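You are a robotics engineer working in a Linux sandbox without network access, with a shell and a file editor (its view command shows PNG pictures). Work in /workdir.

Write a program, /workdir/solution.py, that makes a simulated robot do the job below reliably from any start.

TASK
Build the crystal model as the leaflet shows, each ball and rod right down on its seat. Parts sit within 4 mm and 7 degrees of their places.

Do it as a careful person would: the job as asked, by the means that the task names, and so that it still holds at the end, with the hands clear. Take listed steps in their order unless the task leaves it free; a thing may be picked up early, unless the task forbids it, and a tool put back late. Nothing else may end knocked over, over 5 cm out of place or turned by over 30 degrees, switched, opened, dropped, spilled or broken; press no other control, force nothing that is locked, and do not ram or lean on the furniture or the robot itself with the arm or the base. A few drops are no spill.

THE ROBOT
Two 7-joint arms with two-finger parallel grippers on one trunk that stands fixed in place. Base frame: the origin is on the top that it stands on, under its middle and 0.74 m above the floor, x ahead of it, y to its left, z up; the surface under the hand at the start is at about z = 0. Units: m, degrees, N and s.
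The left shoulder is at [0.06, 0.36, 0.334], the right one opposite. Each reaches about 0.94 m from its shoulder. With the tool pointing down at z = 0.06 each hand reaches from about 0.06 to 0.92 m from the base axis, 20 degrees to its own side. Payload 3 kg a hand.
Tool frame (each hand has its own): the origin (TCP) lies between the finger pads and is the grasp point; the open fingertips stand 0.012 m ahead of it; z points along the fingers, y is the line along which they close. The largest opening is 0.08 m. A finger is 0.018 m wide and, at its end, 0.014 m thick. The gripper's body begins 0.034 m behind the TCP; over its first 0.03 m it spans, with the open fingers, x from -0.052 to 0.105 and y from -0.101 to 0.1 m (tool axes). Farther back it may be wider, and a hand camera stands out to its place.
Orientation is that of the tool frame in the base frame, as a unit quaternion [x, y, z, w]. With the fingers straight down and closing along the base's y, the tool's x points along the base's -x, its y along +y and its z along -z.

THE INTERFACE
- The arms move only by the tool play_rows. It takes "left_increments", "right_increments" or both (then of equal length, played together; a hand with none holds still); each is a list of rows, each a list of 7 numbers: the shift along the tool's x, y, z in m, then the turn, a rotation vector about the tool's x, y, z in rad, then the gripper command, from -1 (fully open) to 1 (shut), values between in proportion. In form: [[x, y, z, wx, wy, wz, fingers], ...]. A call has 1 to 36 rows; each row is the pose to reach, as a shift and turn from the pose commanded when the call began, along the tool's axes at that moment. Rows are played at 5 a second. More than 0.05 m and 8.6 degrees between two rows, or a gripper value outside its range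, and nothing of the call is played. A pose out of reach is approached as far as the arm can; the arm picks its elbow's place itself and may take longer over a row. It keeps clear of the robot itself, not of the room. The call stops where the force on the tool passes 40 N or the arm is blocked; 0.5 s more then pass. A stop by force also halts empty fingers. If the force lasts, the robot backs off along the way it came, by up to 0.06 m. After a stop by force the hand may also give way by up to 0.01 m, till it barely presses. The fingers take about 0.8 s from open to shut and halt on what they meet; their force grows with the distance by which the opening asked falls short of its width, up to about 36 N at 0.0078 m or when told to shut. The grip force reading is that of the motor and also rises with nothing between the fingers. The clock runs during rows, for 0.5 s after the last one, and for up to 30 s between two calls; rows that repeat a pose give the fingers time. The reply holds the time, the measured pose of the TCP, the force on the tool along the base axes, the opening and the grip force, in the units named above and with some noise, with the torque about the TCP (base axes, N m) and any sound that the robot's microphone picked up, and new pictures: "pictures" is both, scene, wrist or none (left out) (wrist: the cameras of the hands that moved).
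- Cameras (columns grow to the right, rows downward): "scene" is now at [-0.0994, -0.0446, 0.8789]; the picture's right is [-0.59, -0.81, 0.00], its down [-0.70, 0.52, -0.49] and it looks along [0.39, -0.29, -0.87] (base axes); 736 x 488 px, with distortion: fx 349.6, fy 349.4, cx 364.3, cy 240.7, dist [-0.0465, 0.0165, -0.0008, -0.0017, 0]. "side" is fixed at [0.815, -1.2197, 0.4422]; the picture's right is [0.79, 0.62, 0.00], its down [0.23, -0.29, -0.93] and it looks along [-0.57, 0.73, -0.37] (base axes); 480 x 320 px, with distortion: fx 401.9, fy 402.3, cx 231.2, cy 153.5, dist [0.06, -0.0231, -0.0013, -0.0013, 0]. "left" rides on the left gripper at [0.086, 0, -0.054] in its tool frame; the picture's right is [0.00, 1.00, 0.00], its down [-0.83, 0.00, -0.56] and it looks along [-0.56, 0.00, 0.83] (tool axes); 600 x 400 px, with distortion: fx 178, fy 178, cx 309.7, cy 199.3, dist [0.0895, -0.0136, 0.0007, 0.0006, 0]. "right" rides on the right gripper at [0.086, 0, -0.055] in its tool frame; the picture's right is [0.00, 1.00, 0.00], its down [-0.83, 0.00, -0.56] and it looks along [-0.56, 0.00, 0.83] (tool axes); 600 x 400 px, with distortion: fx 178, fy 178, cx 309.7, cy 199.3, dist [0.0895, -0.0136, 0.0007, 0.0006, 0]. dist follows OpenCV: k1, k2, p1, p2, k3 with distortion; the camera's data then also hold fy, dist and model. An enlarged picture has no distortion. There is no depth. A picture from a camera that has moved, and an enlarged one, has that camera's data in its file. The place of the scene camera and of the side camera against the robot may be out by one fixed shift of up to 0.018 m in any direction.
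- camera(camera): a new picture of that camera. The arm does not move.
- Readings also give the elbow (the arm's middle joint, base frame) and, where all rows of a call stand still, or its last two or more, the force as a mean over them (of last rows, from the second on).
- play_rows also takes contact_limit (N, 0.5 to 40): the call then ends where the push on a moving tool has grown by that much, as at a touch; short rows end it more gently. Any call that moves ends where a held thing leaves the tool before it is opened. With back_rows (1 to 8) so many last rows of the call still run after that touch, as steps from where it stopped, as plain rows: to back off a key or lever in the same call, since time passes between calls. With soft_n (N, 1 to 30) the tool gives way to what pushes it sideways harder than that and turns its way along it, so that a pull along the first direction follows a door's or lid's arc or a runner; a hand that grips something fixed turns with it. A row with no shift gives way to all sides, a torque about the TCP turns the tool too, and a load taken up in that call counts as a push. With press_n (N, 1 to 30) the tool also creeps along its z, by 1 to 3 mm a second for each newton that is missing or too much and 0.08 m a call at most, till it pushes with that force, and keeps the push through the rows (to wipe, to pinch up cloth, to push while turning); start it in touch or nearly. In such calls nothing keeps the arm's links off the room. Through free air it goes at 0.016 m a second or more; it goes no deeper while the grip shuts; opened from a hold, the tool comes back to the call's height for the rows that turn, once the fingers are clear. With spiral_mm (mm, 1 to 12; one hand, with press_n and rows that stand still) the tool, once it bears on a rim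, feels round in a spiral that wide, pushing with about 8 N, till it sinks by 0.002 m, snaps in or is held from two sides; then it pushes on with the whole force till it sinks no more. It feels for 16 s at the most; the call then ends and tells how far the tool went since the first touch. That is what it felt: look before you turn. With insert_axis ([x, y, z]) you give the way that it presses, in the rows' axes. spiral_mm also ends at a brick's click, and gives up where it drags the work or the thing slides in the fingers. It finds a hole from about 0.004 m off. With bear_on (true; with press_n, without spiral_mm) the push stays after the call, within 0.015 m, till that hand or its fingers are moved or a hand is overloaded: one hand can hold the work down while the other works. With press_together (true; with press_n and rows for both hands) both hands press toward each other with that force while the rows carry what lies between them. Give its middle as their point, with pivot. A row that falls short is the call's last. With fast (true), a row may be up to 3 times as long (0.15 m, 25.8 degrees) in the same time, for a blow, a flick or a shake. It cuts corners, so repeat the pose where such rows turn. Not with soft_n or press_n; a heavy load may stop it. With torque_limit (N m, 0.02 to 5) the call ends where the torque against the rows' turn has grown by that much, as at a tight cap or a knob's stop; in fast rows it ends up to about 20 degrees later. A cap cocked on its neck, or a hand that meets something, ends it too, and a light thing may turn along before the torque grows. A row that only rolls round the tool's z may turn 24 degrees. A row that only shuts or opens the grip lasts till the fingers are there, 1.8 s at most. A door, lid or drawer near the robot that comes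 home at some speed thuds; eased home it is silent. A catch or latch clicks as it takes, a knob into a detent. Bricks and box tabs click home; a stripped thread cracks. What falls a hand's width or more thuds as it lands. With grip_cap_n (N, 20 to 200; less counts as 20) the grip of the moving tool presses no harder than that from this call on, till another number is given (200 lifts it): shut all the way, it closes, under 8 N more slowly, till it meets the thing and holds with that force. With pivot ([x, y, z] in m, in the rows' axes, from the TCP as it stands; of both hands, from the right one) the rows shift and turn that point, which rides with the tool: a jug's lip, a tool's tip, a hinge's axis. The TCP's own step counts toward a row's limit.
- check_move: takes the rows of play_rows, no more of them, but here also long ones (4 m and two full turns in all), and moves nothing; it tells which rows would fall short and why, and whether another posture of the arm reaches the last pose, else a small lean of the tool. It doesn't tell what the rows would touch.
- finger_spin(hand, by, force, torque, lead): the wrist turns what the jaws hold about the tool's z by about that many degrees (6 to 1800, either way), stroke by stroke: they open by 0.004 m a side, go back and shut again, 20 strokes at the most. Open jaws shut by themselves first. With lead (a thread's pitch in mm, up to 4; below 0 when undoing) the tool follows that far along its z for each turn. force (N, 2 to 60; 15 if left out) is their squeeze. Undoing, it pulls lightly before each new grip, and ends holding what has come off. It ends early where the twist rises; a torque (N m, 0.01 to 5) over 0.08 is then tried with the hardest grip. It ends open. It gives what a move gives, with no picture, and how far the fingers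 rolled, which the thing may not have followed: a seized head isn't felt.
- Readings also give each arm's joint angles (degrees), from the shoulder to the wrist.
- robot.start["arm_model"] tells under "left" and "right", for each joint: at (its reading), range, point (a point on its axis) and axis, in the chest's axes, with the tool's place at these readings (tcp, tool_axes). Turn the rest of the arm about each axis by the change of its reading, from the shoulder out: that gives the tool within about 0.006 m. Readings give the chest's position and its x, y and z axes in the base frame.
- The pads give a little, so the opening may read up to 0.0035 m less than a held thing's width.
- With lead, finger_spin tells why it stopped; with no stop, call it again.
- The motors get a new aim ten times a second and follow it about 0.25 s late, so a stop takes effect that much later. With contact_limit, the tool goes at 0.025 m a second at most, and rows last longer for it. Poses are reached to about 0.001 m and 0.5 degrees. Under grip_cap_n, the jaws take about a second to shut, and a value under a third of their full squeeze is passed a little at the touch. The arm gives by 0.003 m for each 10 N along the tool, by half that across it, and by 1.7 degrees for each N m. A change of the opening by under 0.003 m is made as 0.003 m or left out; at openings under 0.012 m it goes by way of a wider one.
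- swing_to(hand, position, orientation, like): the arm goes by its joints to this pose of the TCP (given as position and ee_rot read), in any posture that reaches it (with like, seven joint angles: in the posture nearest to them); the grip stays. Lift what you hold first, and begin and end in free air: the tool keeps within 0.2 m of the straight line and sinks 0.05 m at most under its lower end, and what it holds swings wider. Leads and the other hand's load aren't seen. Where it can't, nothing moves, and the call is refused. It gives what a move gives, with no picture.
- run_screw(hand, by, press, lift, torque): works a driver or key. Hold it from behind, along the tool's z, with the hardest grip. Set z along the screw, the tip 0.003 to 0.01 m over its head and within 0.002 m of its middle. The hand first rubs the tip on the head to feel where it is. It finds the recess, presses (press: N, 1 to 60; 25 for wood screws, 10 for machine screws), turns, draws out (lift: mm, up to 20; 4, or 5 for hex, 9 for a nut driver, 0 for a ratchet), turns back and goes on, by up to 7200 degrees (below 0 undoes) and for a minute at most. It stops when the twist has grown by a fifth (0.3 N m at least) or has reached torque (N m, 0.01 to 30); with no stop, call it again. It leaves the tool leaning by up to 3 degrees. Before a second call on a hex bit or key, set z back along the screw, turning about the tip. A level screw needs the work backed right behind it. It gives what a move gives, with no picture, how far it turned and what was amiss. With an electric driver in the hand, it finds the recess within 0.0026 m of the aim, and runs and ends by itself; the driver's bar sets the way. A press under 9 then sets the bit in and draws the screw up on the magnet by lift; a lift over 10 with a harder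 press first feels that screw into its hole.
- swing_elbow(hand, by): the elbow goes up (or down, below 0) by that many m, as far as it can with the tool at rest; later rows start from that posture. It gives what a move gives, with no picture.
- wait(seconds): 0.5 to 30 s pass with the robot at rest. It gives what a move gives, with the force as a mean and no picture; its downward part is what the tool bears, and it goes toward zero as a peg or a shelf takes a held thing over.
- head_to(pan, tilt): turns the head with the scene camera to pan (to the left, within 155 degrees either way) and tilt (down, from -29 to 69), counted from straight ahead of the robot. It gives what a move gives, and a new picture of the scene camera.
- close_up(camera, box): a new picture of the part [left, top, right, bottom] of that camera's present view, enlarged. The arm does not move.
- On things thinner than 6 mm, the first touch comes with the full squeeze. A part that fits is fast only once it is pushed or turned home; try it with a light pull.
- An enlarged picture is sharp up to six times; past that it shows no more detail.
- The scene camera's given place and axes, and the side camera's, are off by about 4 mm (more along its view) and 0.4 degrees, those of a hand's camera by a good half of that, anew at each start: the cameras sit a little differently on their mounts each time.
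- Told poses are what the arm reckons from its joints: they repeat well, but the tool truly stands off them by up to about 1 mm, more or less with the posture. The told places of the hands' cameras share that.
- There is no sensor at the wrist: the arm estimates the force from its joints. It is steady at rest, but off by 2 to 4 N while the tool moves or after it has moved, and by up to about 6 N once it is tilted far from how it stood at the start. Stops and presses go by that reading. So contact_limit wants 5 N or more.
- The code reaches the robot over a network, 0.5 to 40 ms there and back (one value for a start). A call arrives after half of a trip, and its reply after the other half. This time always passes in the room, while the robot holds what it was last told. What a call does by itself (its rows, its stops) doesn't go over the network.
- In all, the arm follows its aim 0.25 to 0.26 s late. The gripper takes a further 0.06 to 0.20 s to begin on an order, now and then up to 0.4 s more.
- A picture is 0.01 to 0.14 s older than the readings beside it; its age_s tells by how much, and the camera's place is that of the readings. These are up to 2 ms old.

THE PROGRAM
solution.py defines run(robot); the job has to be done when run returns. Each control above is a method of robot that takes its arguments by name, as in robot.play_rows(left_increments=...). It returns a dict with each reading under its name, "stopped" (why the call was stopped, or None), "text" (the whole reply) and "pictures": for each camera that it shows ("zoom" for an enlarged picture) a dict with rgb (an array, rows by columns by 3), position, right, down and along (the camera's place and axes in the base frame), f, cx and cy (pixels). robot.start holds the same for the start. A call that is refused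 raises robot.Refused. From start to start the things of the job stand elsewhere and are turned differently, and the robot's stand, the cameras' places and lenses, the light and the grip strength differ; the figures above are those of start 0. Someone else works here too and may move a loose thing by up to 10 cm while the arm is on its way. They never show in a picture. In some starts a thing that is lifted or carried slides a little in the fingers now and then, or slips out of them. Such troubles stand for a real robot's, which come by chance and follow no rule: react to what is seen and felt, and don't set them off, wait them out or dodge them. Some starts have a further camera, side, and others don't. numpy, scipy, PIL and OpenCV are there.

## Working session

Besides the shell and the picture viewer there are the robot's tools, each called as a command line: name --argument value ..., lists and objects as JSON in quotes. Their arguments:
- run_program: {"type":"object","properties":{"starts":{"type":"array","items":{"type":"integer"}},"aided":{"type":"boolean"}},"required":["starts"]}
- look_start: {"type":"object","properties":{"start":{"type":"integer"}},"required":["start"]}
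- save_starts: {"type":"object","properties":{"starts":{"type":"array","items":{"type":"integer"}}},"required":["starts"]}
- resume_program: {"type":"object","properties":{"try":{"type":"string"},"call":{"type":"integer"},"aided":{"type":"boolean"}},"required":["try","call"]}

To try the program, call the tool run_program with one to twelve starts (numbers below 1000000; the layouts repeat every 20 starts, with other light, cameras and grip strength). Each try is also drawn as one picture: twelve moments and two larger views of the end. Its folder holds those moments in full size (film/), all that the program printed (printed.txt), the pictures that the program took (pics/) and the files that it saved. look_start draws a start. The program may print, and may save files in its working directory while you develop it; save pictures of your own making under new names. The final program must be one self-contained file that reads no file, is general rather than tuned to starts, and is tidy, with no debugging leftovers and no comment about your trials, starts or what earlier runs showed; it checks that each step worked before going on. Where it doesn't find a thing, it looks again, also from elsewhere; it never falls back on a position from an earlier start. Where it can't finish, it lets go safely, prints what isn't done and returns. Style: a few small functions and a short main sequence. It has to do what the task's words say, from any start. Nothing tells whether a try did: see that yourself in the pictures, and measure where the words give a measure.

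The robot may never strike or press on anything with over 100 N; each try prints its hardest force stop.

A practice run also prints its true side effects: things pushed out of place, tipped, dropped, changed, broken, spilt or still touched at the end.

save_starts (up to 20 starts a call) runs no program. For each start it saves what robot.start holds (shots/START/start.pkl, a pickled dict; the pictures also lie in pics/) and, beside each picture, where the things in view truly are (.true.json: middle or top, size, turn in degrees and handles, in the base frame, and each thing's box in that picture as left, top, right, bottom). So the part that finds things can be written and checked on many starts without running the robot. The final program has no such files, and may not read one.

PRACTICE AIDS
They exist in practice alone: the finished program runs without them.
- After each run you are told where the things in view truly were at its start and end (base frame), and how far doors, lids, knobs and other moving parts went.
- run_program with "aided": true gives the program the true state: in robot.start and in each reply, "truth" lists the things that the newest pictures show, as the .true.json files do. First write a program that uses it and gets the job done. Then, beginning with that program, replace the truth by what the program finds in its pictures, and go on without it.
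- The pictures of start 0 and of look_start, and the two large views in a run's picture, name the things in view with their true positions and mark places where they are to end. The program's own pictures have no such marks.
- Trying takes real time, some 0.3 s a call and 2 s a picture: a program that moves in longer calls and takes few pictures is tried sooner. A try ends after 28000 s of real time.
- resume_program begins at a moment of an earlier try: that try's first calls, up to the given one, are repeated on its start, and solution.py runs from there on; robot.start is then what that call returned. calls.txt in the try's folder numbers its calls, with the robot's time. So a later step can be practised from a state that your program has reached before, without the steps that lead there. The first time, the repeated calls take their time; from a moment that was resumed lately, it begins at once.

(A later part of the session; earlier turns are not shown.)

```bash
cd /workdir; cat src/f_job.py
```

```text
# ---------------------------------------------------------------- the bench


@dataclass
class Bench:
    """What is known of the table: the plates, the loose parts and the parts on their seats."""
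    arm: Arm
    plates: dict = field(default_factory=dict)
    loose: list = field(default_factory=list)
    built: dict = field(default_factory=dict)
    filled: set = field(default_factory=set)        # every seat that has had its part
    targets: list = field(default_factory=list)     # the seats that the part in the fingers may go to
    failures: int = 0                               # since that part was picked up
    tried: list = field(default_factory=list)       # the grips that have failed since then
    detours: int = 0                                # how often a part was put on a spare seat
    flawed: bool = False                            # whether a stemmed ball leans where the hand can't get at it

    @property
    def things(self):
        return [*self.plates.values(), *self.built.values(), *self.loose]

    def goal(self, seat):
        return Thing(seat.kind, self.plates[seat.plate].at(seat.spot), self.plates[seat.plate].R)

    def next_seats(self):
        """The empty seats of the first unfinished step; the nearest, where the arm needs most room, comes first."""
        empty = next(filter(None, ([seat for seat in step if seat not in self.built] for step in LEAFLET)), [])
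        return sorted(empty, key=lambda seat: radius(self.goal(seat).p))

    def spare_seats(self, kind, away_from=SHOULDER):
        free = [s for s in SPARE if s.kind == kind and all(distance(self.goal(s), t) > 0.003 for t in self.loose)]
        return sorted(free, key=lambda seat: -norm((self.goal(seat).p - away_from)[:2]))[:3]

    def is_over(self, part, kind, margin):
        plate = self.plates[kind]
        return np.all(np.abs(plate.local(part.p)[:2]) < plate.shape.box[1, :2] + margin)

    def strays(self):
        """The loose parts that lie on the base, or have left their places when their turn has come."""
        due = {seat.kind for seat in [*self.filled, *self.next_seats()]}
        placed = [t for t in self.loose if (t.axis[2] > 0.95 if t.shape.stems else self.is_over(t, 'tray', 0))]
        return [t for t in self.loose if self.is_over(t, 'base', 0.005) or t.kind in due and t not in placed]

    def route(self, stops, load, without=None):
        """The way from each of these poses to the next."""
        gap, things = max(self.arm.opening, self.arm.gap), [t for t in self.things if t is not without]
        return [pose for a, b in zip(stops, stops[1:]) for pose in route(a, b, gap, things, load)]

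    def toil(self, stops, load, without=None):
        """How hard it is for the arm, in its best posture, to get to these poses in turn and away again."""
        return self.arm.hardships(self.route([HUB, *stops, HUB], load, without), self.things).min()


def go(bench, goal, work=(), onward=()):
    """Travel to the goal, in a posture in which the arm can also go through the poses of its work there and onward.
    Returns whether there was such a way. With a load, the posture is only changed where it has to be."""
    arm, things, rest = bench.arm, bench.things, [*work, goal, *onward]
    rest += bench.route([rest[-1], HUB], arm.load)
    direct = arm.hardship(bench.route([arm.pose, goal], arm.load) + rest, things)
    fresh = arm.hardships(bench.route([HUB, goal], arm.load) + rest, things)
    step = 0.03 if arm.load else 0.045
    if direct > fresh.min() + (DETOUR if arm.load else 0.5):
        arm.move(bench.route([arm.pose, HUB], arm.load), step)
        arm.swing(arm.linkage.postures[fresh.argmin()])
    way = bench.route([arm.pose, goal], arm.load)
    if arm.hardship(way + rest, things) == np.inf:
        return False
    if not arm.reaches([*way, *work]) or onward and not arm.reaches(way + onward):
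        return False
    arm.move(way, step)
    return True


def visit(bench, poses):
    """Bring the hand to each of these poses that is free and in reach, from the nearer end of the row."""
    arm = bench.arm
    for p, R in min(poses, poses[::-1], key=lambda row: norm(row[0][0] - arm.pose[0])):
        free = p[1] < 0.12 and clearance(p[None], R[None], arm.gap, bench.things, arm.load)[0] > 0.02
        if free and go(bench, (p, R)):
            yield


def look_round(bench, thing, margin):
    """Enlarged pictures of a thing from three sides."""
    arm, bearing = bench.arm, heading(thing.p - SHOULDER)
    poses = [arm.viewpoint(thing.p, bearing + yaw, tilt, 0.4) for yaw, tilt in ((-65, 30), (0, 40), (75, 30))]
    return [arm.look(extent(thing, margin)) for _ in visit(bench, poses)]


def overview(bench, spread, jitter):
    """Pictures of the whole work area from above, from a zigzag of places that widens with the spread."""
    arm, middle = bench.arm, bench.plates['base'].p[0] if bench.plates else 0.32
    row = np.linspace(-0.95, -0.13, 5) if spread % 2 else np.linspace(-1.02, 0, 6)
    poses = [arm.viewpoint(np.array([middle - 0.055, y + jitter, 0]), 0, 19 - 4.5 * spread * (-1) ** i, 0.46)
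             for i, y in enumerate(row)]
    return [arm.picture((170, top, 430, top + 173), arm.held()) for _ in visit(bench, poses) for top in (0, 85)]


def second_look(bench, part):
    """A part that isn't upright, as enlarged pictures and the count of its kind show it; or None."""
    views, others = look_round(bench, part, 0.025), [t for t in bench.things if t is not part]
    if len(views) < 2:
        return part
    if not part.shape.radius:
        return find_rod(views, others, part)
    doubt = 0.15 + (missing(bench, part.kind) < 0) * (1 if part.kind == 'red ball' else -1)
    return identify(Thing(part.shape.colour, part.p), views, others, doubt)


def calibrate(bench, views):
    """Find how the camera sits on the hand, from views of the base from several sides."""
    base = find_square(views, 'base', [])
    if not base:
        raise Trouble('the base was not found')
    views = look_round(bench, base, 0.012) + views
    for reach in (0.006, 0.002):
        fit([base], views, [base], (0.005, 0.005, 0.001), (0, 0, 2), reach, mount=bench.arm.mount)


def standing_rods(bench, views):
    """The corner rods that stand, upright or a little aslant, in the rack or on a seat that still counts as empty."""
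    places = [bench.goal(seat) for seat in SPARE + bench.next_seats() if seat.kind == 'corner rod']
    ways, shares = WAYS[angle(WAYS, UP) < 11], {}
    for rod in (rod for rod in places if all(distance(rod, t) > 0 for t in bench.loose)):
        foot = rod.p - 0.058 * UP
        way = ways[shaft_contrast(views, bench.things, foot + 0.01 * ways, foot + 0.105 * ways).argmax()]
        aslant = Thing(rod.kind, foot + 0.058 * way, align(UP, way))
        upright, leaning = (fit([t], views, bench.things + [t], (0.001, 0.001, 0.0005), t is aslant, 0.002)
                            for t in (rod, aslant))
        shares[rod if upright > leaning - 0.12 else aslant] = max(upright, leaning - 0.12)
    rods = sorted((rod for rod in shares if shares[rod] > 0.5), key=shares.get, reverse=True)
    return rods[:missing(bench, 'corner rod')]


def missing(bench, kind):
    """How many parts of that kind are not accounted for."""
    wanted = sum(seat.kind == kind for step in LEAFLET for seat in step)
    return wanted - sum(t.kind == kind for t in bench.things + bench.arm.held())


def leaflet_wall(tray):
    """The leaflet leans back behind the tray; this slab stands in front of wherever it may be."""
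    R, foot = turn('y', 68), np.array([tray.at(tray.shape.marks[0][0])[:, 0].min() - 0.015, -0.75, 0])
    return Thing('leaflet', foot - R @ [0.14, 0, 0.1], R)


def find_plates(bench, views, scene):
    plates = {kind: find_square(views, kind, scene, bench.plates.get(kind)) for kind in PLATES}
    for kind, plate in plates.items():
        if not plate:
            raise Trouble(f'the {kind} was not found')
    if bench.plates:
        quarters = np.round((heading(bench.plates['base'].R[:, 0]) - heading(plates['base'].R[:, 0])) / 90)
        plates['base'].R = plates['base'].R @ turn('z', 90 * quarters)
    bench.plates = dict(plates, leaflet=leaflet_wall(plates['tray']))


def take_stock(bench, views):
    """Work out from these views where everything is, and which of the seated parts are still on their seats."""
    def unseated(parts):
        return [b for b in balls if all(norm(b.p - t.p) > 0.012 for t in parts if t.shape.radius)]

    def present(part):
        found = any(norm(b.p - part.p) < (0.011 if part.kind == 'stemmed ball' else 0.003) for b in balls)
        return found or fit([part], views, scene, 0.001, 0.5) > 0.3

    balls = [ball for colour in CHROMA for ball in find_balls(views, colour)]
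    find_plates(bench, views, [*bench.built.values(), *unseated(bench.built.values())])
    seated = {seat: bench.goal(seat) for seat in bench.filled}
    scene = [*bench.plates.values(), *seated.values(), *unseated(seated.values())]
    bench.built = {seat: bench.goal(seat) for seat, part in seated.items() if present(part)}
    bench.loose = unseated(bench.built.values())
    bench.loose = list(filter(None, [identify(b, views, [t for t in bench.things if t is not b]) for b in bench.loose]))
    if missing(bench, 'frame'):
        bench.loose += filter(None, [find_frame(views, bench.things)])
    if missing(bench, 'corner rod') > 0:
        bench.loose += standing_rods(bench, views)
    while missing(bench, 'corner rod') > 0 and (rod := find_rod(views, bench.things)):
        bench.loose.append(rod)


def leaning(bench, part, views):
    """A seated stemmed ball as it stands aslant in its hole, as they do after a knock; else None."""
    if part.kind != 'stemmed ball':
        return None
    ball, others = Thing('red', part.p), [t for t in bench.things if t is not part]
    share = fit([ball], views, others + [ball], (0.005, 0.005, 0.001), 0, 0.008)
    aslant = Thing(part.kind, ball.p, align(UP, ball.p - part.p + 0.095 * UP))
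    return aslant if share > 0.4 and norm(ball.p - part.p) > 0.0045 else None


def release_leaning(bench, views):
    """A stemmed ball that leans counts as loose again if the hand can get at it."""
    bench.flawed = False
    for seat, part in list(bench.built.items()):
        aslant, others = leaning(bench, part, views), [t for t in bench.things if t is not part]
        if aslant and bench.failures < 4 and transfers({aslant: 0}, part, others):
            del bench.built[seat]
            bench.loose.append(aslant)
        elif aslant:
            bench.flawed = True


def survey(bench, attempt):
    """Look over the table, from more and more places till all parts are accounted for."""
    views = []
    for spread in (1, 2, 3):
        views += overview(bench, spread, 0.02 * ((attempt + 1) % 3 - 1))
        if len(views) < 6:
            raise Trouble('the arm could not look over the table')
        if not bench.arm.mount.any():
            calibrate(bench, views)
        take_stock(bench, views)
        if not any(missing(bench, kind) for kind in OPENING):
            break
    askew = [t for t in bench.loose if t.kind != 'frame' and t.axis[2] < (0.9999 if t.shape.radius else 0.95)]
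    bench.loose = list(filter(None, [second_look(bench, t) if t in askew else t for t in bench.loose]))
    release_leaning(bench, views)


# ---------------------------------------------------------------- looking closely

def close_ups(arm, thing):
    """Enlarged pictures of a part: of its ball, its ends or its eyes."""
    shape = thing.shape
    heights = itertools.compress((0, 0.014 - shape.foot, shape.foot - 0.01), (shape.radius, shape.stems, shape.hold))
    spots = [((0, 0, z), 0.021) for z in heights] or [((*at, 0), 0.035) for at in CORNERS]
    return [arm.look(thing.at(spot) + r * WAYS) for spot, r in spots]


def relocate(body, views, scene, twist):
    """Fit things that move as one to new views, from close by or else from farther off."""
    before = [thing.copy() for thing in body]
    for reach in (0.003, 0.008):
        for thing, old in zip(body, before):
            thing.p, thing.R = old.p, old.R
        share = fit(body, views, scene, (0.002, 0.002, 0.0007), twist, reach)
        if share > 0.6:
            break
    if share < 0.4 or norm(body[0].p - before[0].p) > 0.01:
        raise Trouble(f'the {body[0].kind} is not where it was')


def spot_part(bench, part):
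    """Look again where a loose part lies."""
    relocate([part], close_ups(bench.arm, part), bench.things, (0.3, 0.3, 2) if part.axis[2] > 0.9999 else 3)


def rocked(frame):
    """The frame tipped a little either way about each of its sides."""
    sides = [(frame.at((*at, 0)), frame.R @ turn('z', 90 * i)) for i, at in enumerate(EDGES)]
    return [frame.seen_from(p, R).moved(p, R @ turn('y', tip)) for p, R in sides for tip in (-5, -2.5, 2.5, 5)]


def slips(bench, part, views):
    """Guesses at how a part may lie after it has slid or swung in the fingers. A rod that points at the camera
    shows too little to be borne out."""
    p, R = bench.arm.pose
    if part.shape.width < 0.02:
        shifts = ([-s * part.axis for s in np.arange(-0.012, 0.033, 0.004)] if part.shape.hold else
                  [R @ (x, 0, z) for x in np.arange(-0.024, 0.025, 0.008) for z in (0, 0.005)])
        guesses = [part.moved(shift).seen_from(p, R).moved(p, R @ turn('y', pitch))
                   for shift in shifts for pitch in range(-24, 25, 4 if part.shape.hold else 8)]
        least = min(0.22, 0.8 * norm(np.cross(part.axis, unit(views[0].p - part.p)))) * bool(part.shape.hold)
        return [t for t in guesses if norm(np.cross(t.axis, unit(views[0].p - t.p))) >= least]
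    ball = Thing(part.shape.colour, part.p)
    fit([ball], views, bench.things + [ball], 0.005, 0, 0.008)
    part, ways = Thing(part.kind, ball.p, part.R), WAYS[angle(WAYS, part.axis) < 50]
    if part.shape.stems:
        return aim_stem(part, views, bench.things, ways)
    swung = [part.turned(R @ turn('y', pitch) @ R.T) for pitch in range(-45, 46, 10)]
    return [aim_bore(part, views, bench.things, ways, held=True)[0]] + swung


def spot_load(bench):
    """Look how the part lies in the fingers; where it isn't as expected, search for it."""
    arm = bench.arm

    def match(part, views, slack=1, reach=0.004):
        share = fit([part], views, bench.things + [part], slack * np.array([0.0012, 0.0007, 0.0012]),
                    slack * np.array([1.5, 2, 1.5]), reach, arm.pose[1])
        if part.shape.stems or not part.shape.radius:
            return share
        plain, = bore_contrast(part, views, bench.things, part.axis[None], held=True)
        return share - 0.3 + np.clip(2 * plain, 0, 0.3)

    def settle(part, views, slack):
        reaches = {part: 0.003 + 0.001 * slack, part.copy(): 0.0012}
        merits = {guess: match(guess, views, slack, reach) for guess, reach in reaches.items()}
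        if part.shape.stems:
            freer = max(merits, key=merits.get).copy()          # a slide toward the camera shows only in its size
            merits[freer] = match(freer, views, 3.5, 0.002) - 0.02
        if part.kind == 'frame' and merits[part] < 0.85:
            merits.update((guess, match(guess, views)) for guess in rocked(part))
        return max(merits.items(), key=lambda pair: pair[1])

    expected, = arm.held()
    views = close_ups(arm, expected)
    part, merit = settle(expected.copy(), views, 1)
    if merit < (0.86 if part.shape.hold else 0.72):
        views.append(arm.look(extent(part, 0.025)))
        guess = max(slips(bench, expected, views), key=lambda guess: match(guess, views, 2, 0.005))
        other, other_merit = settle(guess, close_ups(arm, guess), 2)
        if other_merit > merit + 0.05:
            part, merit = other, other_merit
    if merit < 0.35:
        raise Misgrip(f'the {part.kind} was not made out in the fingers')
    arm.load = part.seen_from(*arm.pose)


def spot_seat(bench, seat):
    """Look again where the seat's plate stands with all that is on it, most closely at the seat."""
    arm, goal, plate = bench.arm, bench.goal(seat), bench.plates[seat.plate]
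    socket = goal.p - (goal.shape.foot - seat.depth) * UP
    views = [arm.look(extent(plate)), arm.look(socket + block([-0.03] * 3, [0.03, 0.03, 0.01]))]
    body = [plate] + [part for other, part in bench.built.items() if other.plate == seat.plate]
    relocate(body, views, bench.things + arm.held(), (0, 0, 0.7))
    if goal.shape.stems:
        fit(body, views[1:], bench.things + arm.held(), (0.001, 0.001, 0), 0, 0.0015, near=socket)


# ---------------------------------------------------------------- taking and seating a part

def errands(bench):
    """What to pick up next, in order of preference: parts of one kind, and the seats that they may go to.
    Strays come first, before more is built round them, and then whatever keeps the hand from them."""
    empty, strays = bench.next_seats(), bench.strays()
    for part in strays:
        own, spare = [seat for seat in empty if seat.kind == part.kind], bench.spare_seats(part.kind)
        yield [part], spare + own if part.shape.stems else own + spare
    for part in strays if bench.detours < 8 and all(seat.kind != 'frame' for seat in bench.built) else ():
        for other in blockers(part, bench.things):
            if spare := bench.spare_seats(other.kind, part.p):
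                yield [other], spare
    for kind in dict.fromkeys(seat.kind for seat in empty):
        own = [seat for seat in empty if seat.kind == kind]
        yield [t for t in bench.loose if t.kind == kind and t not in strays], own + bench.spare_seats(kind)


def urgency(bench, part):
    """A cost for each part: balls that crowd the frame go first, and stemmed balls that bar the way to the base."""
    kind = {'stemmed ball': 'base', 'green ball': 'frame', 'red ball': 'frame'}.get(part.kind)
    return sum(30 * norm(part.p - t.p) for t in [bench.plates['base'], *bench.loose] if t.kind == kind)


def plans(bench, parts, targets):
    """Ways to pick up one of these parts, the best first: part, grip, load, opening, its seats and the next stop.
    The last resort is any grip that gets it out of a tight spot, to lay it down elsewhere."""
    def toil(_, part, grip, load, placing):
        return sum(bench.toil(stops, load, part) for stops in ([[grip, placing]] if direct else [[grip], [placing]]))

    for seat in targets if parts else ():
        options = transfers({t: urgency(bench, t) for t in parts}, bench.goal(seat), bench.things)[:180:3]
        for direct in (True, False):
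            for _, part, grip, load, placing in ranked(options, toil):
                yield part, grip, load, OPENING[part.kind], targets, placing if direct else HUB
    for part in parts:
        for _, grip, opening in snatches(part, bench.things)[:200:4]:
            yield part, grip, part.seen_from(*grip), opening, [], HUB


def reach_for(bench):
    """Bring the open hand above the next part; returns it, its grip and the load that it will be."""
    for errand in errands(bench):
        for part, grip, load, opening, targets, stop in plans(bench, *errand):
            bench.arm.opening, bench.targets = opening, targets
            above = raised(grip, max(extent(part, 0.035)[:, 2].max() - grip[0][2], 0.05))
            untried = all(apart(grip, other) > 0.04 for other in bench.tried)
            if untried and go(bench, above, [grip], bench.route([above, stop], load, part)):
                return part, grip, load
    bench.tried = []
    raise Trouble(f'no {bench.next_seats()[0].kind} was found that can be picked up')


def take(bench):
    """Pick up the next part."""
    arm = bench.arm
    part, grip, load = reach_for(bench)
    hand, planned = Thing('hand', *grip).seen_from(part.p, part.R), load.moved(*grip).seen_from(part.p, part.R)
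    if part.kind != 'corner rod' or part.axis[2] > 0.95:        # a lying rod's outline is lost among its shadows
        spot_part(bench, part)
    hand, width = hand.moved(part.p, part.R), min(part.shape.width, arm.opening - 0.008)
    bench.tried.append(grip)
    arm.move([raised((hand.p, hand.R), 0.025)], 0.02)
    arm.move([(hand.p, hand.R)], 0.005, contact_limit=10)
    arm.grip(0)
    if not 0.65 * width < arm.gap < width + 0.002:
        raise Trouble(f'the fingers missed the {part.kind}')
    bench.loose = [t for t in bench.loose if t is not part]
    bench.built = {seat: t for seat, t in bench.built.items() if t is not part}
    bench.failures, bench.tried = 0, []
    arm.load, arm.span = planned.moved(part.p, part.R).seen_from(*arm.pose), arm.gap
    arm.load.p[1] = load.p[1]
    arm.move([raised(arm.pose, 0.012), raised(arm.pose, 0.05)], 0.012)


def carry(bench, targets):
    """Bring the load to above the first of these seats that it can get to; returns that seat."""
    def toil(_, pose):
        direct = arm.hardship(bench.route([arm.pose, pose, HUB], arm.load), bench.things)
        return direct if direct < np.inf else DETOUR + bench.toil([pose], arm.load)

    arm = bench.arm
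    spot_load(bench)
    for seat in targets:
        for _, pose in ranked(hand_poses(arm.load, bench.goal(seat), bench.things), toil):
            if go(bench, raised(pose, seat.depth + 0.04), [pose]):
                return seat
    raise Misgrip(f'the {arm.load.kind} cannot be brought to a seat as it is held')


def line_up(bench, seat, nudge):
    """Bring the load to just above its seat by sight, nudged toward the camera; returns the pose that seats it."""
    arm = bench.arm
    for height in (0.012, 0.003):
        spot_load(bench)
        if angle(arm.held()[0].axis, UP) > 8:
            raise Misgrip(f'the {seat.kind} has swung in the fingers')
        spot_seat(bench, seat)
        p, R = seat_pose(arm.load, bench.goal(seat), arm.pose[1])
        if clearance(p[None], R[None], OPENING[seat.kind], bench.things)[0] < 0:
            raise Misgrip(f'there is no room to seat the {seat.kind} as it is held')
        pose = p + nudge * unit(R @ arm.eye.p * [1, 1, 0]), R
        arm.move([raised(pose, seat.depth + height + lift) for lift in (0.005, 0)], 0.005, contact_limit=14)
    return pose


def press_home(bench, seat, pose):
    """Lower the load till it bears firmly; returns how far short of its seat it then is."""
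    arm = bench.arm
    for limit in (12, 24):
        if not arm.follow([raised(pose, -0.01)], 0.003, contact_limit=limit):
            return np.inf
        short = arm.pose[0][2] - pose[0][2]
        if not 0.002 < short < seat.depth - 0.003:
            break
    if short < 0.005:
        spot_load(bench)
        part, = arm.held()
        aslant = 0 if part.kind in BORED else angle(part.axis, UP)          # its peg keeps a ball straight
        short = max(norm(part.p - bench.goal(seat).p), aslant / 2000)
    return short


def put(bench, seat):
    """Put the load on its seat, let it go and see that it sits there."""
    arm, side = bench.arm, 1
    for nudge in (0, 0.0015, -0.0015, 0.003, -0.003):
        pose = line_up(bench, seat, side * nudge)
        short = press_home(bench, seat, pose)
        if short < 0.0035:
            break
        if not nudge and short < seat.depth:
            side = -1
        arm.move([raised(arm.pose, 0.012), raised(pose, seat.depth + 0.025)], 0.008)
    else:
        raise Misgrip(f'the {seat.kind} did not go onto its seat')
    arm.load, part = None, bench.goal(seat)
    bench.loose.append(part)
    arm.grip(OPENING[seat.kind])
    arm.move([raised(arm.pose, 0.01), raised(arm.pose, 0.06)], 0.015)
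    views = close_ups(arm, part)
    share = fit([part], views, bench.things, (0.001, 0.001, 0.002), 1.5)
    if share < 0.45 or norm(part.p - bench.goal(seat).p) > 0.0035:
        raise Trouble(f'the {seat.kind} does not sit on its seat')
    if seat in SPARE:
        bench.detours += 1
        raise Trouble(f'the {seat.kind} had to be set down on the way')
    bench.loose.remove(part)
    bench.built[seat] = bench.goal(seat)
    bench.filled.add(seat)
    if leaning(bench, bench.built[seat], views):
        raise Trouble(f'the {seat.kind} leans in its hole')


def resting_poses(load, tray, things):
    """Poses, the best first, that have the load on the tray with room round it, lying as low as it can or upright."""
    spheres, fingers = load.beads(), np.vstack([block(*box) for box in hand_boxes(0.05)])
    points = spheres[:, :3] @ STANCES.swapaxes(1, 2)
    low = np.minimum(np.min(points[..., 2] - spheres[:, 3], axis=1), np.min(STANCES[:, 2] @ fingers.T, axis=1))
    offsets = np.c_[points.mean(axis=1)[:, :2], low]
    costs = 200 * (points[..., 2].max(axis=1) - low) + angle(STANCES[..., 2], -UP) / 30
    if load.kind in BORED:
        costs += np.minimum(angle(STANCES @ load.axis, UP), angle(STANCES @ load.axis, -UP)) / 15
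    best = np.repeat(np.argsort(costs)[:144], 49)
    spots = tray.at([(x, y, TRAY_TOP) for x in np.linspace(-0.08, 0.08, 7) for y in np.linspace(-0.08, 0.08, 7)] * 144)
    P, R = spots - offsets[best], STANCES[best]
    room = clearance(P, R, 0.05, [Thing('rests', tray.p, tray.R) if t is tray else t for t in things], load)
    costs = costs[best] + strain(P, R) + 20 * norm(spots - tray.p) + 0.1 / np.clip(room - 0.003, 1e-9, 1)
    poses = []
    for i in np.argsort(costs)[:600]:
        if room[i] > 0.004 and all(apart((P[i], R[i]), other) > 0.045 for other in poses):
            poses.append((P[i], R[i]))
    return poses[:25]


def set_down(bench):
    """Lay the load down on the tray to take it anew, if possible so that it can be stood up from there."""
    def handy(pose):
        part, spare = arm.load.moved(*pose), bench.spare_seats(arm.load.kind)
        return not spare or transfers({part: 0}, bench.goal(spare[0]), bench.things + [part])

    arm = bench.arm
    with suppress(Misgrip):
        spot_load(bench)
    poses = resting_poses(arm.load, bench.plates['tray'], bench.things)
    for pose in itertools.chain(filter(handy, poses), poses):
        if go(bench, raised(pose, 0.04), [pose]):
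            arm.follow([raised(pose, -0.005)], 0.004, contact_limit=8)
            kind, arm.load = arm.load.kind, None
            raise Trouble(f'the {kind} had to be laid down on the way')
    raise Trouble(f'no free spot was found for the {arm.load.kind}')


# ---------------------------------------------------------------- the job

def make_room(arm):
    """Park the left hand aside, and stretch the right arm till its elbow is well off the wall behind."""
    start = arm.robot.start
    way = ([0.52, 0.42, 0.38] - np.array(start['left_position'])) @ Rot.from_quat(start['left_ee_rot']).as_matrix()
    shifts = np.linspace(0 * way, way, int(norm(way) / 0.04) + 2)[1:]
    arm.note(arm.robot.play_rows(left_increments=[[*shift.tolist(), 0, 0, 0, -1] for shift in shifts]))
    p, R = arm.pose
    arm.follow([(p + max(0.43 - radius(p), 0) * unit((p - SHOULDER) * [1, 1, 0]), R)])


def build(bench):
    """Fill the empty seats in the leaflet's order, with a halt before the frame, which shuts in what is under it.
    A part that keeps failing as it is held is put by and taken anew."""
    while empty := bench.next_seats():
        if not bench.arm.load:
            take(bench)
        targets = [seat for seat in bench.targets if (seat in empty and bench.failures < 2) or seat in SPARE]
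        if bench.failures > 2 or not targets:
            set_down(bench)
        put(bench, carry(bench, targets))
        if any(seat.kind == 'frame' for seat in bench.next_seats()):
            return


def back_off(arm):
    """Get clear of the work after a trouble."""
    with suppress(Trouble):
        if not arm.load:
            arm.grip(max(arm.gap + 0.008, 0.024))
        p, R = arm.pose
        for out in (0, 0.015, 0.03, 0.06):
            way = in_steps([(p, R), (p + 0.06 * UP + out * unit(p - SHOULDER) * [1, 1, 0], R)], 0.015)
            if arm.reaches(way):
                arm.follow(way)
                break


def run(robot):
    bench, trouble = Bench(Arm(robot)), None
    make_room(bench.arm)
    for attempt in range(30):
        try:
            if not isinstance(trouble, Misgrip):
                survey(bench, attempt)
            if not bench.next_seats():
                print('Not done: a stemmed ball leans in its hole.' if bench.flawed else 'The model is built.')
                return
            trouble = None
            build(bench)
        except Trouble as error:
            print(f'Trying again: {error}.')
            trouble, bench.failures = error, bench.failures + 1
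            back_off(bench.arm)
        if bench.failures > 7:
            break
    if bench.arm.load:
        with suppress(Trouble):
            set_down(bench)
        back_off(bench.arm)
    print('Not on its seat:', ', '.join(seat.kind for step in LEAFLET for seat in step if seat not in bench.built))
```

View /workdir/runs/030_start96/film.png

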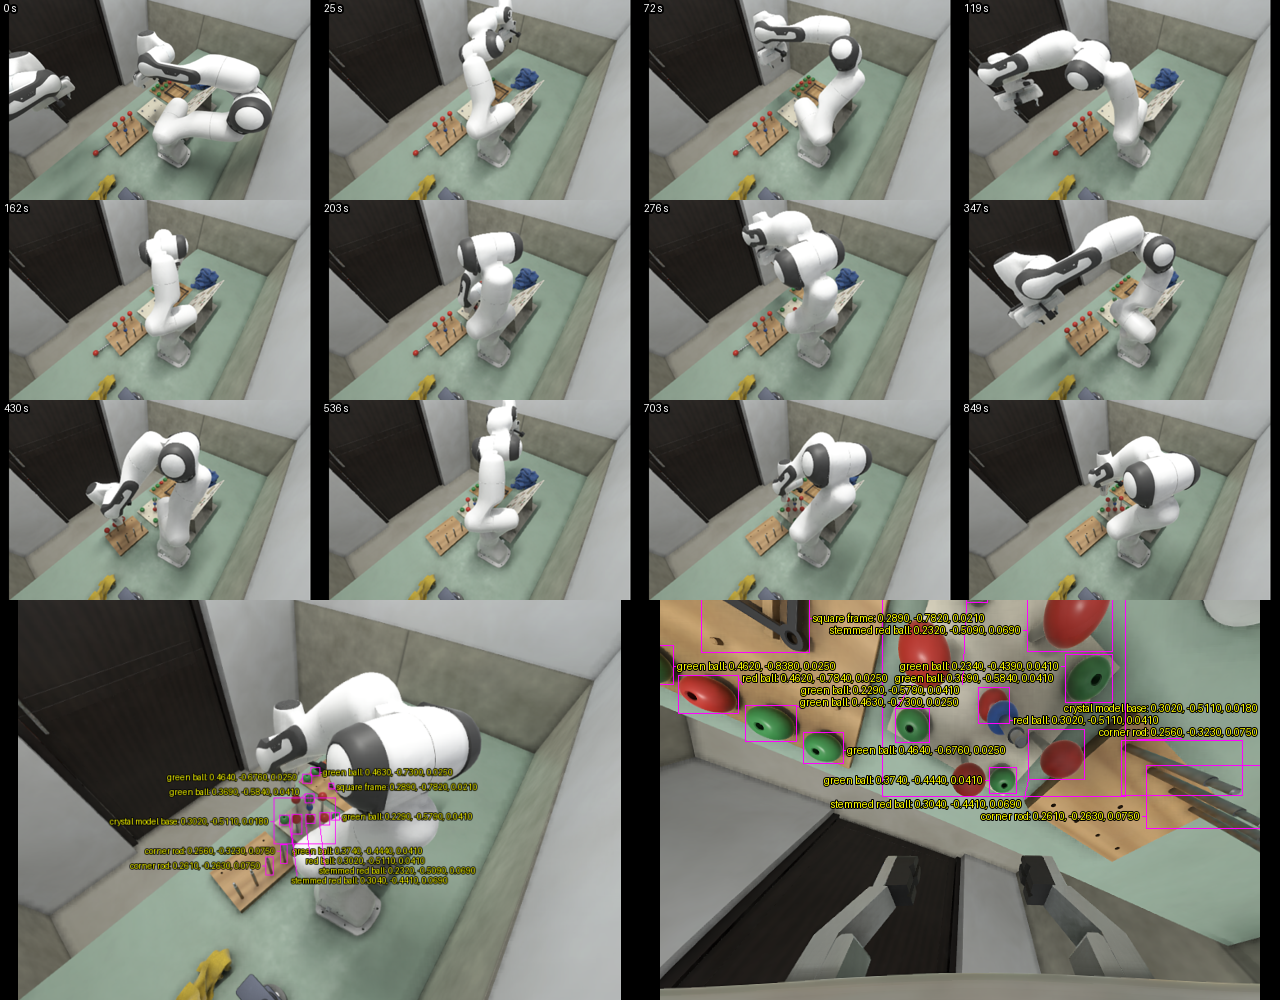

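```bash
cd /workdir; wc -l runs/030_start96/calls.txt; tail -n 130 runs/030_start96/calls.txt | cut -c1-200; ls runs/030_start96/pics | tail -n 70 | grep png | tr '\n' ' '
```

```text
643 runs/030_start96/calls.txt
514 667.3 s close_up
515 667.4 s check_move
516 670.5 s play_rows
517 670.5 s close_up
518 670.6 s close_up
519 670.7 s check_move
520 673.9 s play_rows
521 673.9 s close_up
522 673.9 s close_up
523 681.1 s check_move
524 686.6 s play_rows
525 686.6 s close_up
526 686.7 s check_move
527 691.5 s play_rows
528 691.5 s close_up
529 691.6 s check_move
530 696.7 s play_rows
531 696.8 s close_up
532 699.3 s check_move
533 699.3 s check_move
534 703.1 s play_rows
535 703.1 s close_up
536 703.1 s close_up
537 704.5 s play_rows
538 704.5 s check_move
539 706.2 s play_rows
540 706.4 s check_move
541 710.7 s play_rows
542 710.7 s close_up
543 710.8 s close_up
544 710.9 s check_move
545 714.0 s play_rows
546 714.1 s close_up
547 714.1 s close_up
548 714.2 s check_move
549 717.3 s play_rows
550 717.4 s close_up
551 717.4 s close_up
552 717.5 s check_move
553 720.7 s play_rows
554 720.7 s close_up
555 720.7 s close_up
556 720.9 s check_move
557 724.0 s play_rows
558 724.0 s close_up
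559 724.1 s close_up
560 733.0 s check_move
561 738.5 s play_rows
562 738.5 s close_up
563 738.6 s check_move
564 743.4 s play_rows
565 743.4 s close_up
566 743.5 s check_move
567 748.7 s play_rows
568 748.7 s close_up
569 752.2 s check_move
570 752.2 s check_move
571 756.0 s play_rows
572 756.0 s close_up
573 756.1 s close_up
574 757.4 s play_rows
575 757.4 s check_move
576 759.1 s play_rows
577 759.3 s check_move
578 763.8 s play_rows
579 763.8 s close_up
580 763.9 s close_up
581 764.0 s check_move
582 767.1 s play_rows
583 767.1 s close_up
584 767.2 s close_up
585 770.4 s play_rows
586 772.1 s swing_to
587 772.1 s check_move
588 774.7 s play_rows
589 774.7 s close_up
590 774.7 s close_up
591 774.8 s check_move
592 778.0 s play_rows
593 778.0 s close_up
594 778.0 s close_up
595 778.2 s check_move
596 781.3 s play_rows
597 781.3 s close_up
598 781.4 s close_up
599 791.8 s check_move
600 791.8 s check_move
601 796.8 s play_rows
602 796.8 s close_up
603 796.8 s close_up
604 798.1 s play_rows
605 798.2 s check_move
606 799.9 s play_rows
607 800.0 s check_move
608 804.4 s play_rows
609 804.4 s close_up
610 804.4 s close_up
611 804.5 s check_move
612 807.6 s play_rows
613 807.6 s close_up
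614 807.7 s close_up
615 807.8 s check_move
616 810.9 s play_rows
617 810.9 s close_up
618 811.0 s close_up
619 811.1 s check_move
620 814.2 s play_rows
621 814.2 s close_up
622 814.3 s close_up
623 814.4 s check_move
624 817.5 s play_rows
625 817.5 s close_up
626 817.6 s close_up
627 824.3 s check_move
628 829.8 s play_rows
629 829.8 s close_up
630 829.9 s check_move
631 834.6 s play_rows
632 834.7 s close_up
633 834.8 s check_move
634 839.9 s play_rows
635 839.9 s close_up
636 842.5 s check_move
637 842.6 s check_move
638 846.3 s play_rows
639 846.3 s close_up
640 846.4 s close_up
641 847.7 s play_rows
642 847.8 s check_move
643 849.5 s play_rows
598_zoom.png 601_zoom.png 602_zoom.png 605_zoom.png 609_zoom.png 612_zoom.png 616_zoom.png 617_zoom.png 623_zoom.png 624_zoom.png 627_zoom.png 628_zoom.png 633_zoom.png 634_zoom.png 637_zoom.png 638_zoom.png 641_zoom.png 642_zoom.png 647_zoom.png 648_zoom.png 654_zoom.png 655_zoom.png 658_zoom.png 659_zoom.png 662_zoom.png 663_zoom.png 666_zoom.png 667_zoom.png 670_zoom.png 671_zoom.png 674_zoom.png 678_zoom.png 681_zoom.png 685_zoom.png 686_zoom.png 
```

```bash
cd /workdir; python3 - <<'E'
from PIL import Image, ImageDraw
import glob
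fs = sorted(glob.glob('runs/030_start96/pics/*_zoom.png'))
print(len(fs)); print([f.split('/')[-1][:3] for f in fs[-125:]])
sel = fs[-15:]
W=300
im = Image.new('RGB',(W*5,230*3))
for i,f in enumerate(sel):
    a=Image.open(f).convert('RGB'); a.thumbnail((W,230)); ImageDraw.Draw(a).text((3,3),f.split('/')[-1][:3],fill='yellow')
    im.paste(a,((i%5)*W,(i//5)*230))
im.save('tmp/a.png')
E
```

```text
283
['389', '390', '393', '394', '395', '396', '398', '399', '400', '401', '405', '406', '409', '410', '414', '415', '420', '421', '425', '426', '427', '428', '430', '431', '432', '433', '440', '441', '444', '445', '448', '449', '452', '453', '457', '458', '461', '464', '467', '472', '473', '479', '480', '483', '484', '487', '488', '491', '492', '495', '496', '500', '503', '506', '510', '511', '517', '518', '521', '522', '525', '526', '530', '531', '534', '535', '539', '540', '546', '547', '550', '551', '555', '556', '559', '560', '563', '564', '567', '570', '573', '578', '579', '585', '586', '589', '590', '593', '594', '597', '598', '601', '602', '605', '609', '612', '616', '617', '623', '624', '627', '628', '633', '634', '637', '638', '641', '642', '647', '648', '654', '655', '658', '659', '662', '663', '666', '667', '670', '671', '674', '678', '681', '685', '686']
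```

View /workdir/tmp/a.png

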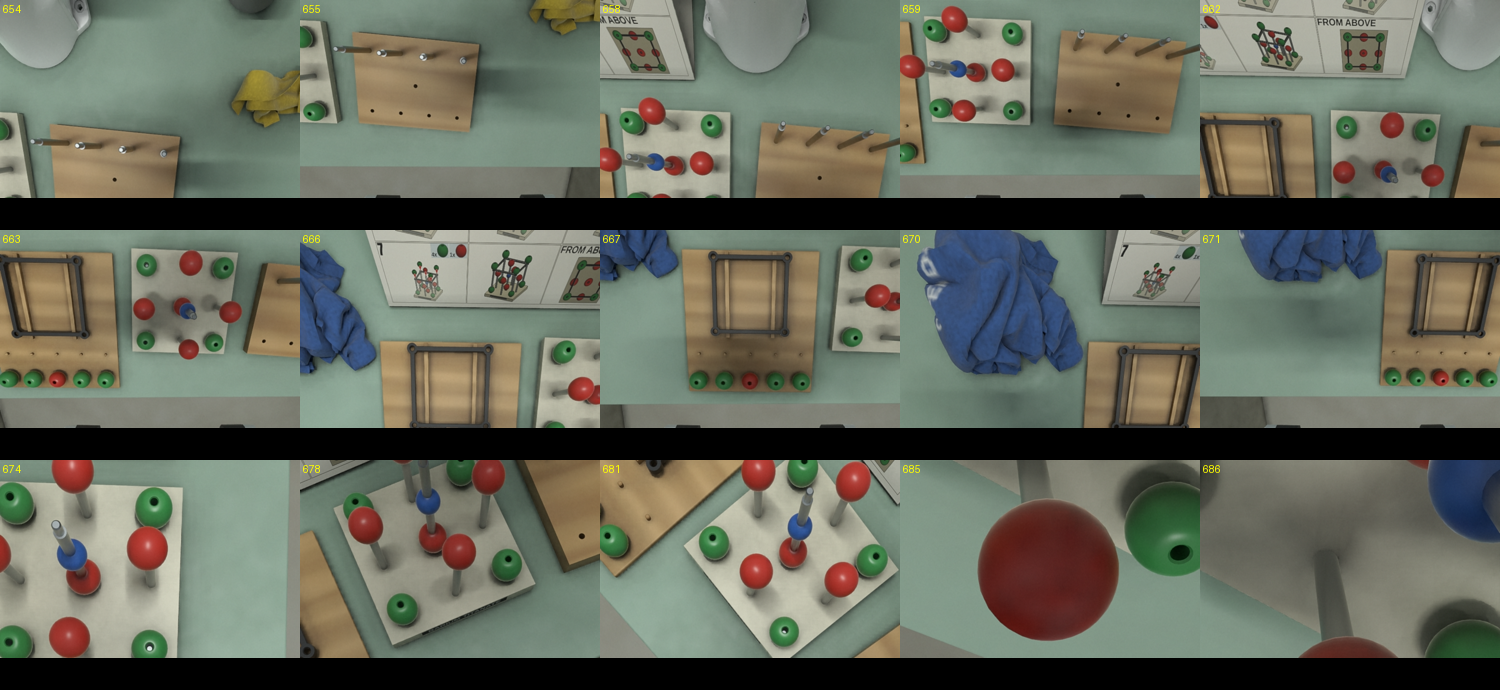

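```bash
cd /workdir; python3 - <<'E'
from PIL import Image, ImageDraw
import glob
fs = sorted(glob.glob('runs/030_start96/pics/*_zoom.png'))
sel = [f for f in fs if 405<=int(f.split('/')[-1][:3])<=445 or int(f.split('/')[-1][:3]) in (461,464,467,472,473)]
W=250
im = Image.new('RGB',(W*6,190*5))
for i,f in enumerate(sel[:30]):
    a=Image.open(f).convert('RGB'); a.thumbnail((W,190)); ImageDraw.Draw(a).text((3,3),f.split('/')[-1][:3],fill='yellow')
    im.paste(a,((i%6)*W,(i//6)*190))
im.save('tmp/a.png')
E
sed -n 375,440p runs/030_start96/calls.txt | tr '\n' ';'; cat src/c_find.py | sed -n 1,400p | grep -n "def " ; sed -n '/^def identify/,/^def /p' src/c_find.py; sed -n '/^def aim_stem/,/^def /p' src/c_find.py
```

```text
375 489.9 s check_move;376 489.9 s check_move;377 497.4 s play_rows;378 497.5 s close_up;379 497.5 s close_up;380 498.7 s play_rows;381 500.7 s play_rows;382 502.0 s play_rows;383 503.7 s play_rows;384 503.8 s close_up;385 503.8 s close_up;386 504.2 s check_move;387 509.2 s play_rows;388 509.2 s close_up;389 509.2 s close_up;390 509.5 s close_up;391 509.5 s close_up;392 512.4 s play_rows;393 512.4 s close_up;394 512.5 s close_up;395 512.7 s close_up;396 512.8 s close_up;397 515.2 s play_rows;398 517.1 s play_rows;399 517.1 s check_move;400 518.8 s play_rows;401 519.0 s check_move;402 523.3 s play_rows;403 523.3 s close_up;404 523.4 s close_up;405 523.5 s check_move;406 526.6 s play_rows;407 526.6 s close_up;408 526.7 s close_up;409 526.8 s check_move;410 529.9 s play_rows;411 529.9 s close_up;412 530.0 s close_up;413 530.0 s check_move;414 533.2 s play_rows;415 533.2 s close_up;416 533.2 s close_up;417 533.4 s check_move;418 536.5 s play_rows;419 536.5 s close_up;420 536.6 s close_up;421 543.8 s check_move;422 549.4 s play_rows;423 549.4 s close_up;424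 549.5 s check_move;425 554.2 s play_rows;426 554.2 s close_up;427 554.3 s check_move;428 559.5 s play_rows;429 559.5 s close_up;430 562.0 s check_move;431 562.0 s check_move;432 565.8 s play_rows;433 565.8 s close_up;434 565.8 s close_up;435 567.1 s play_rows;436 567.1 s check_move;437 568.9 s play_rows;438 569.0 s check_move;439 573.3 s play_rows;440 573.4 s close_up;10:def contours(mask):
14:def ball_sights(view, colour):
40:def find_balls(views, colour):
64:def aloft(points, scene):
70:def showing(views, points):
74:def shaft_contrast(views, scene, a, b):
89:def aim_stem(part, views, scene, ways):
101:def steel_judge(views, scene):
105:    def plainness(ends):
121:def steel_spots(views, scene):
133:def rod_ends(middles, ways):
137:def hone_rod(ends, plainness):
148:def find_rod(views, scene, near=None):
171:def bore_contrast(part, views, scene, ways, held):
187:def aim_bore(part, views, scene, ways, held=False):
193:def identify(ball, views, scene, doubt=0.15):
215:def plan_edges(views, z, tone):
229:def square_guesses(edges, rectangles, count=3):
249:def find_square(views, kind, scene, known=None):
251:    def match(plate):
263:def find_frame(views, scene):
def identify(ball, views, scene, doubt=0.15):
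    """The part that a coloured ball belongs to, as it lies among the other things of the scene; or None.
    A red ball counts as a stemmed one unless a bore shows more plainly than the doubt."""
    if fit([ball], views, scene + [ball], 0.003, 0) < 0.3 or not aloft(ball.p - 0.012 * UP, scene):
        return None
    upright = Thing({'green': 'green ball', 'red': 'red ball', 'blue': 'centre rod'}[ball.kind], ball.p)
    if not upright.shape.stems:
        bored, plain = aim_bore(upright, views, scene, WAYS[WAYS[:, 2] >= 0])
        if plain > doubt or ball.kind == 'green':
            part = upright if angle(bored.axis, UP) < 12 else bored
            fit([part], views, scene + [part], 0.002, 4 * (part is bored))
            return part
        upright.kind = 'stemmed ball'
    tips = ball.p - upright.shape.foot * WAYS
    resting = aloft(tips, scene) & (tips[:, 2] < 0.065) & (WAYS[:, 2] > (-0.3 if ball.kind == 'red' else 0))
    guesses = aim_stem(upright, views, scene, WAYS[resting]) if resting.any() else []
    shares = {guess: fit([guess], views, scene + [guess], 0.002, 4) for guess in guesses}
    if tips[0, 2] > -0.004:
        shares[upright] = fit([upright], views, scene + [upright], 0.002, 0) + 0.08
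    return max(shares, key=shares.get, default=None)


def plan_edges(views, z, tone):
def aim_stem(part, views, scene, ways):
    """The rod turned about its ball to those of these ways that the views bear out best."""
    scene, guesses = scene + [Thing(part.shape.colour, part.p)], []
    merit = np.mean([shaft_contrast(views, scene, part.p + low * ways, part.p + high * ways)
                     for low, high in part.shape.stems], axis=0)
    for _ in range(5):
        way = ways[merit.argmax()]
        merit[angle(ways, way) < 5] = -1
        guesses.append(part.turned(align(part.axis, way)))
    return guesses


def steel_judge(views, scene):
```

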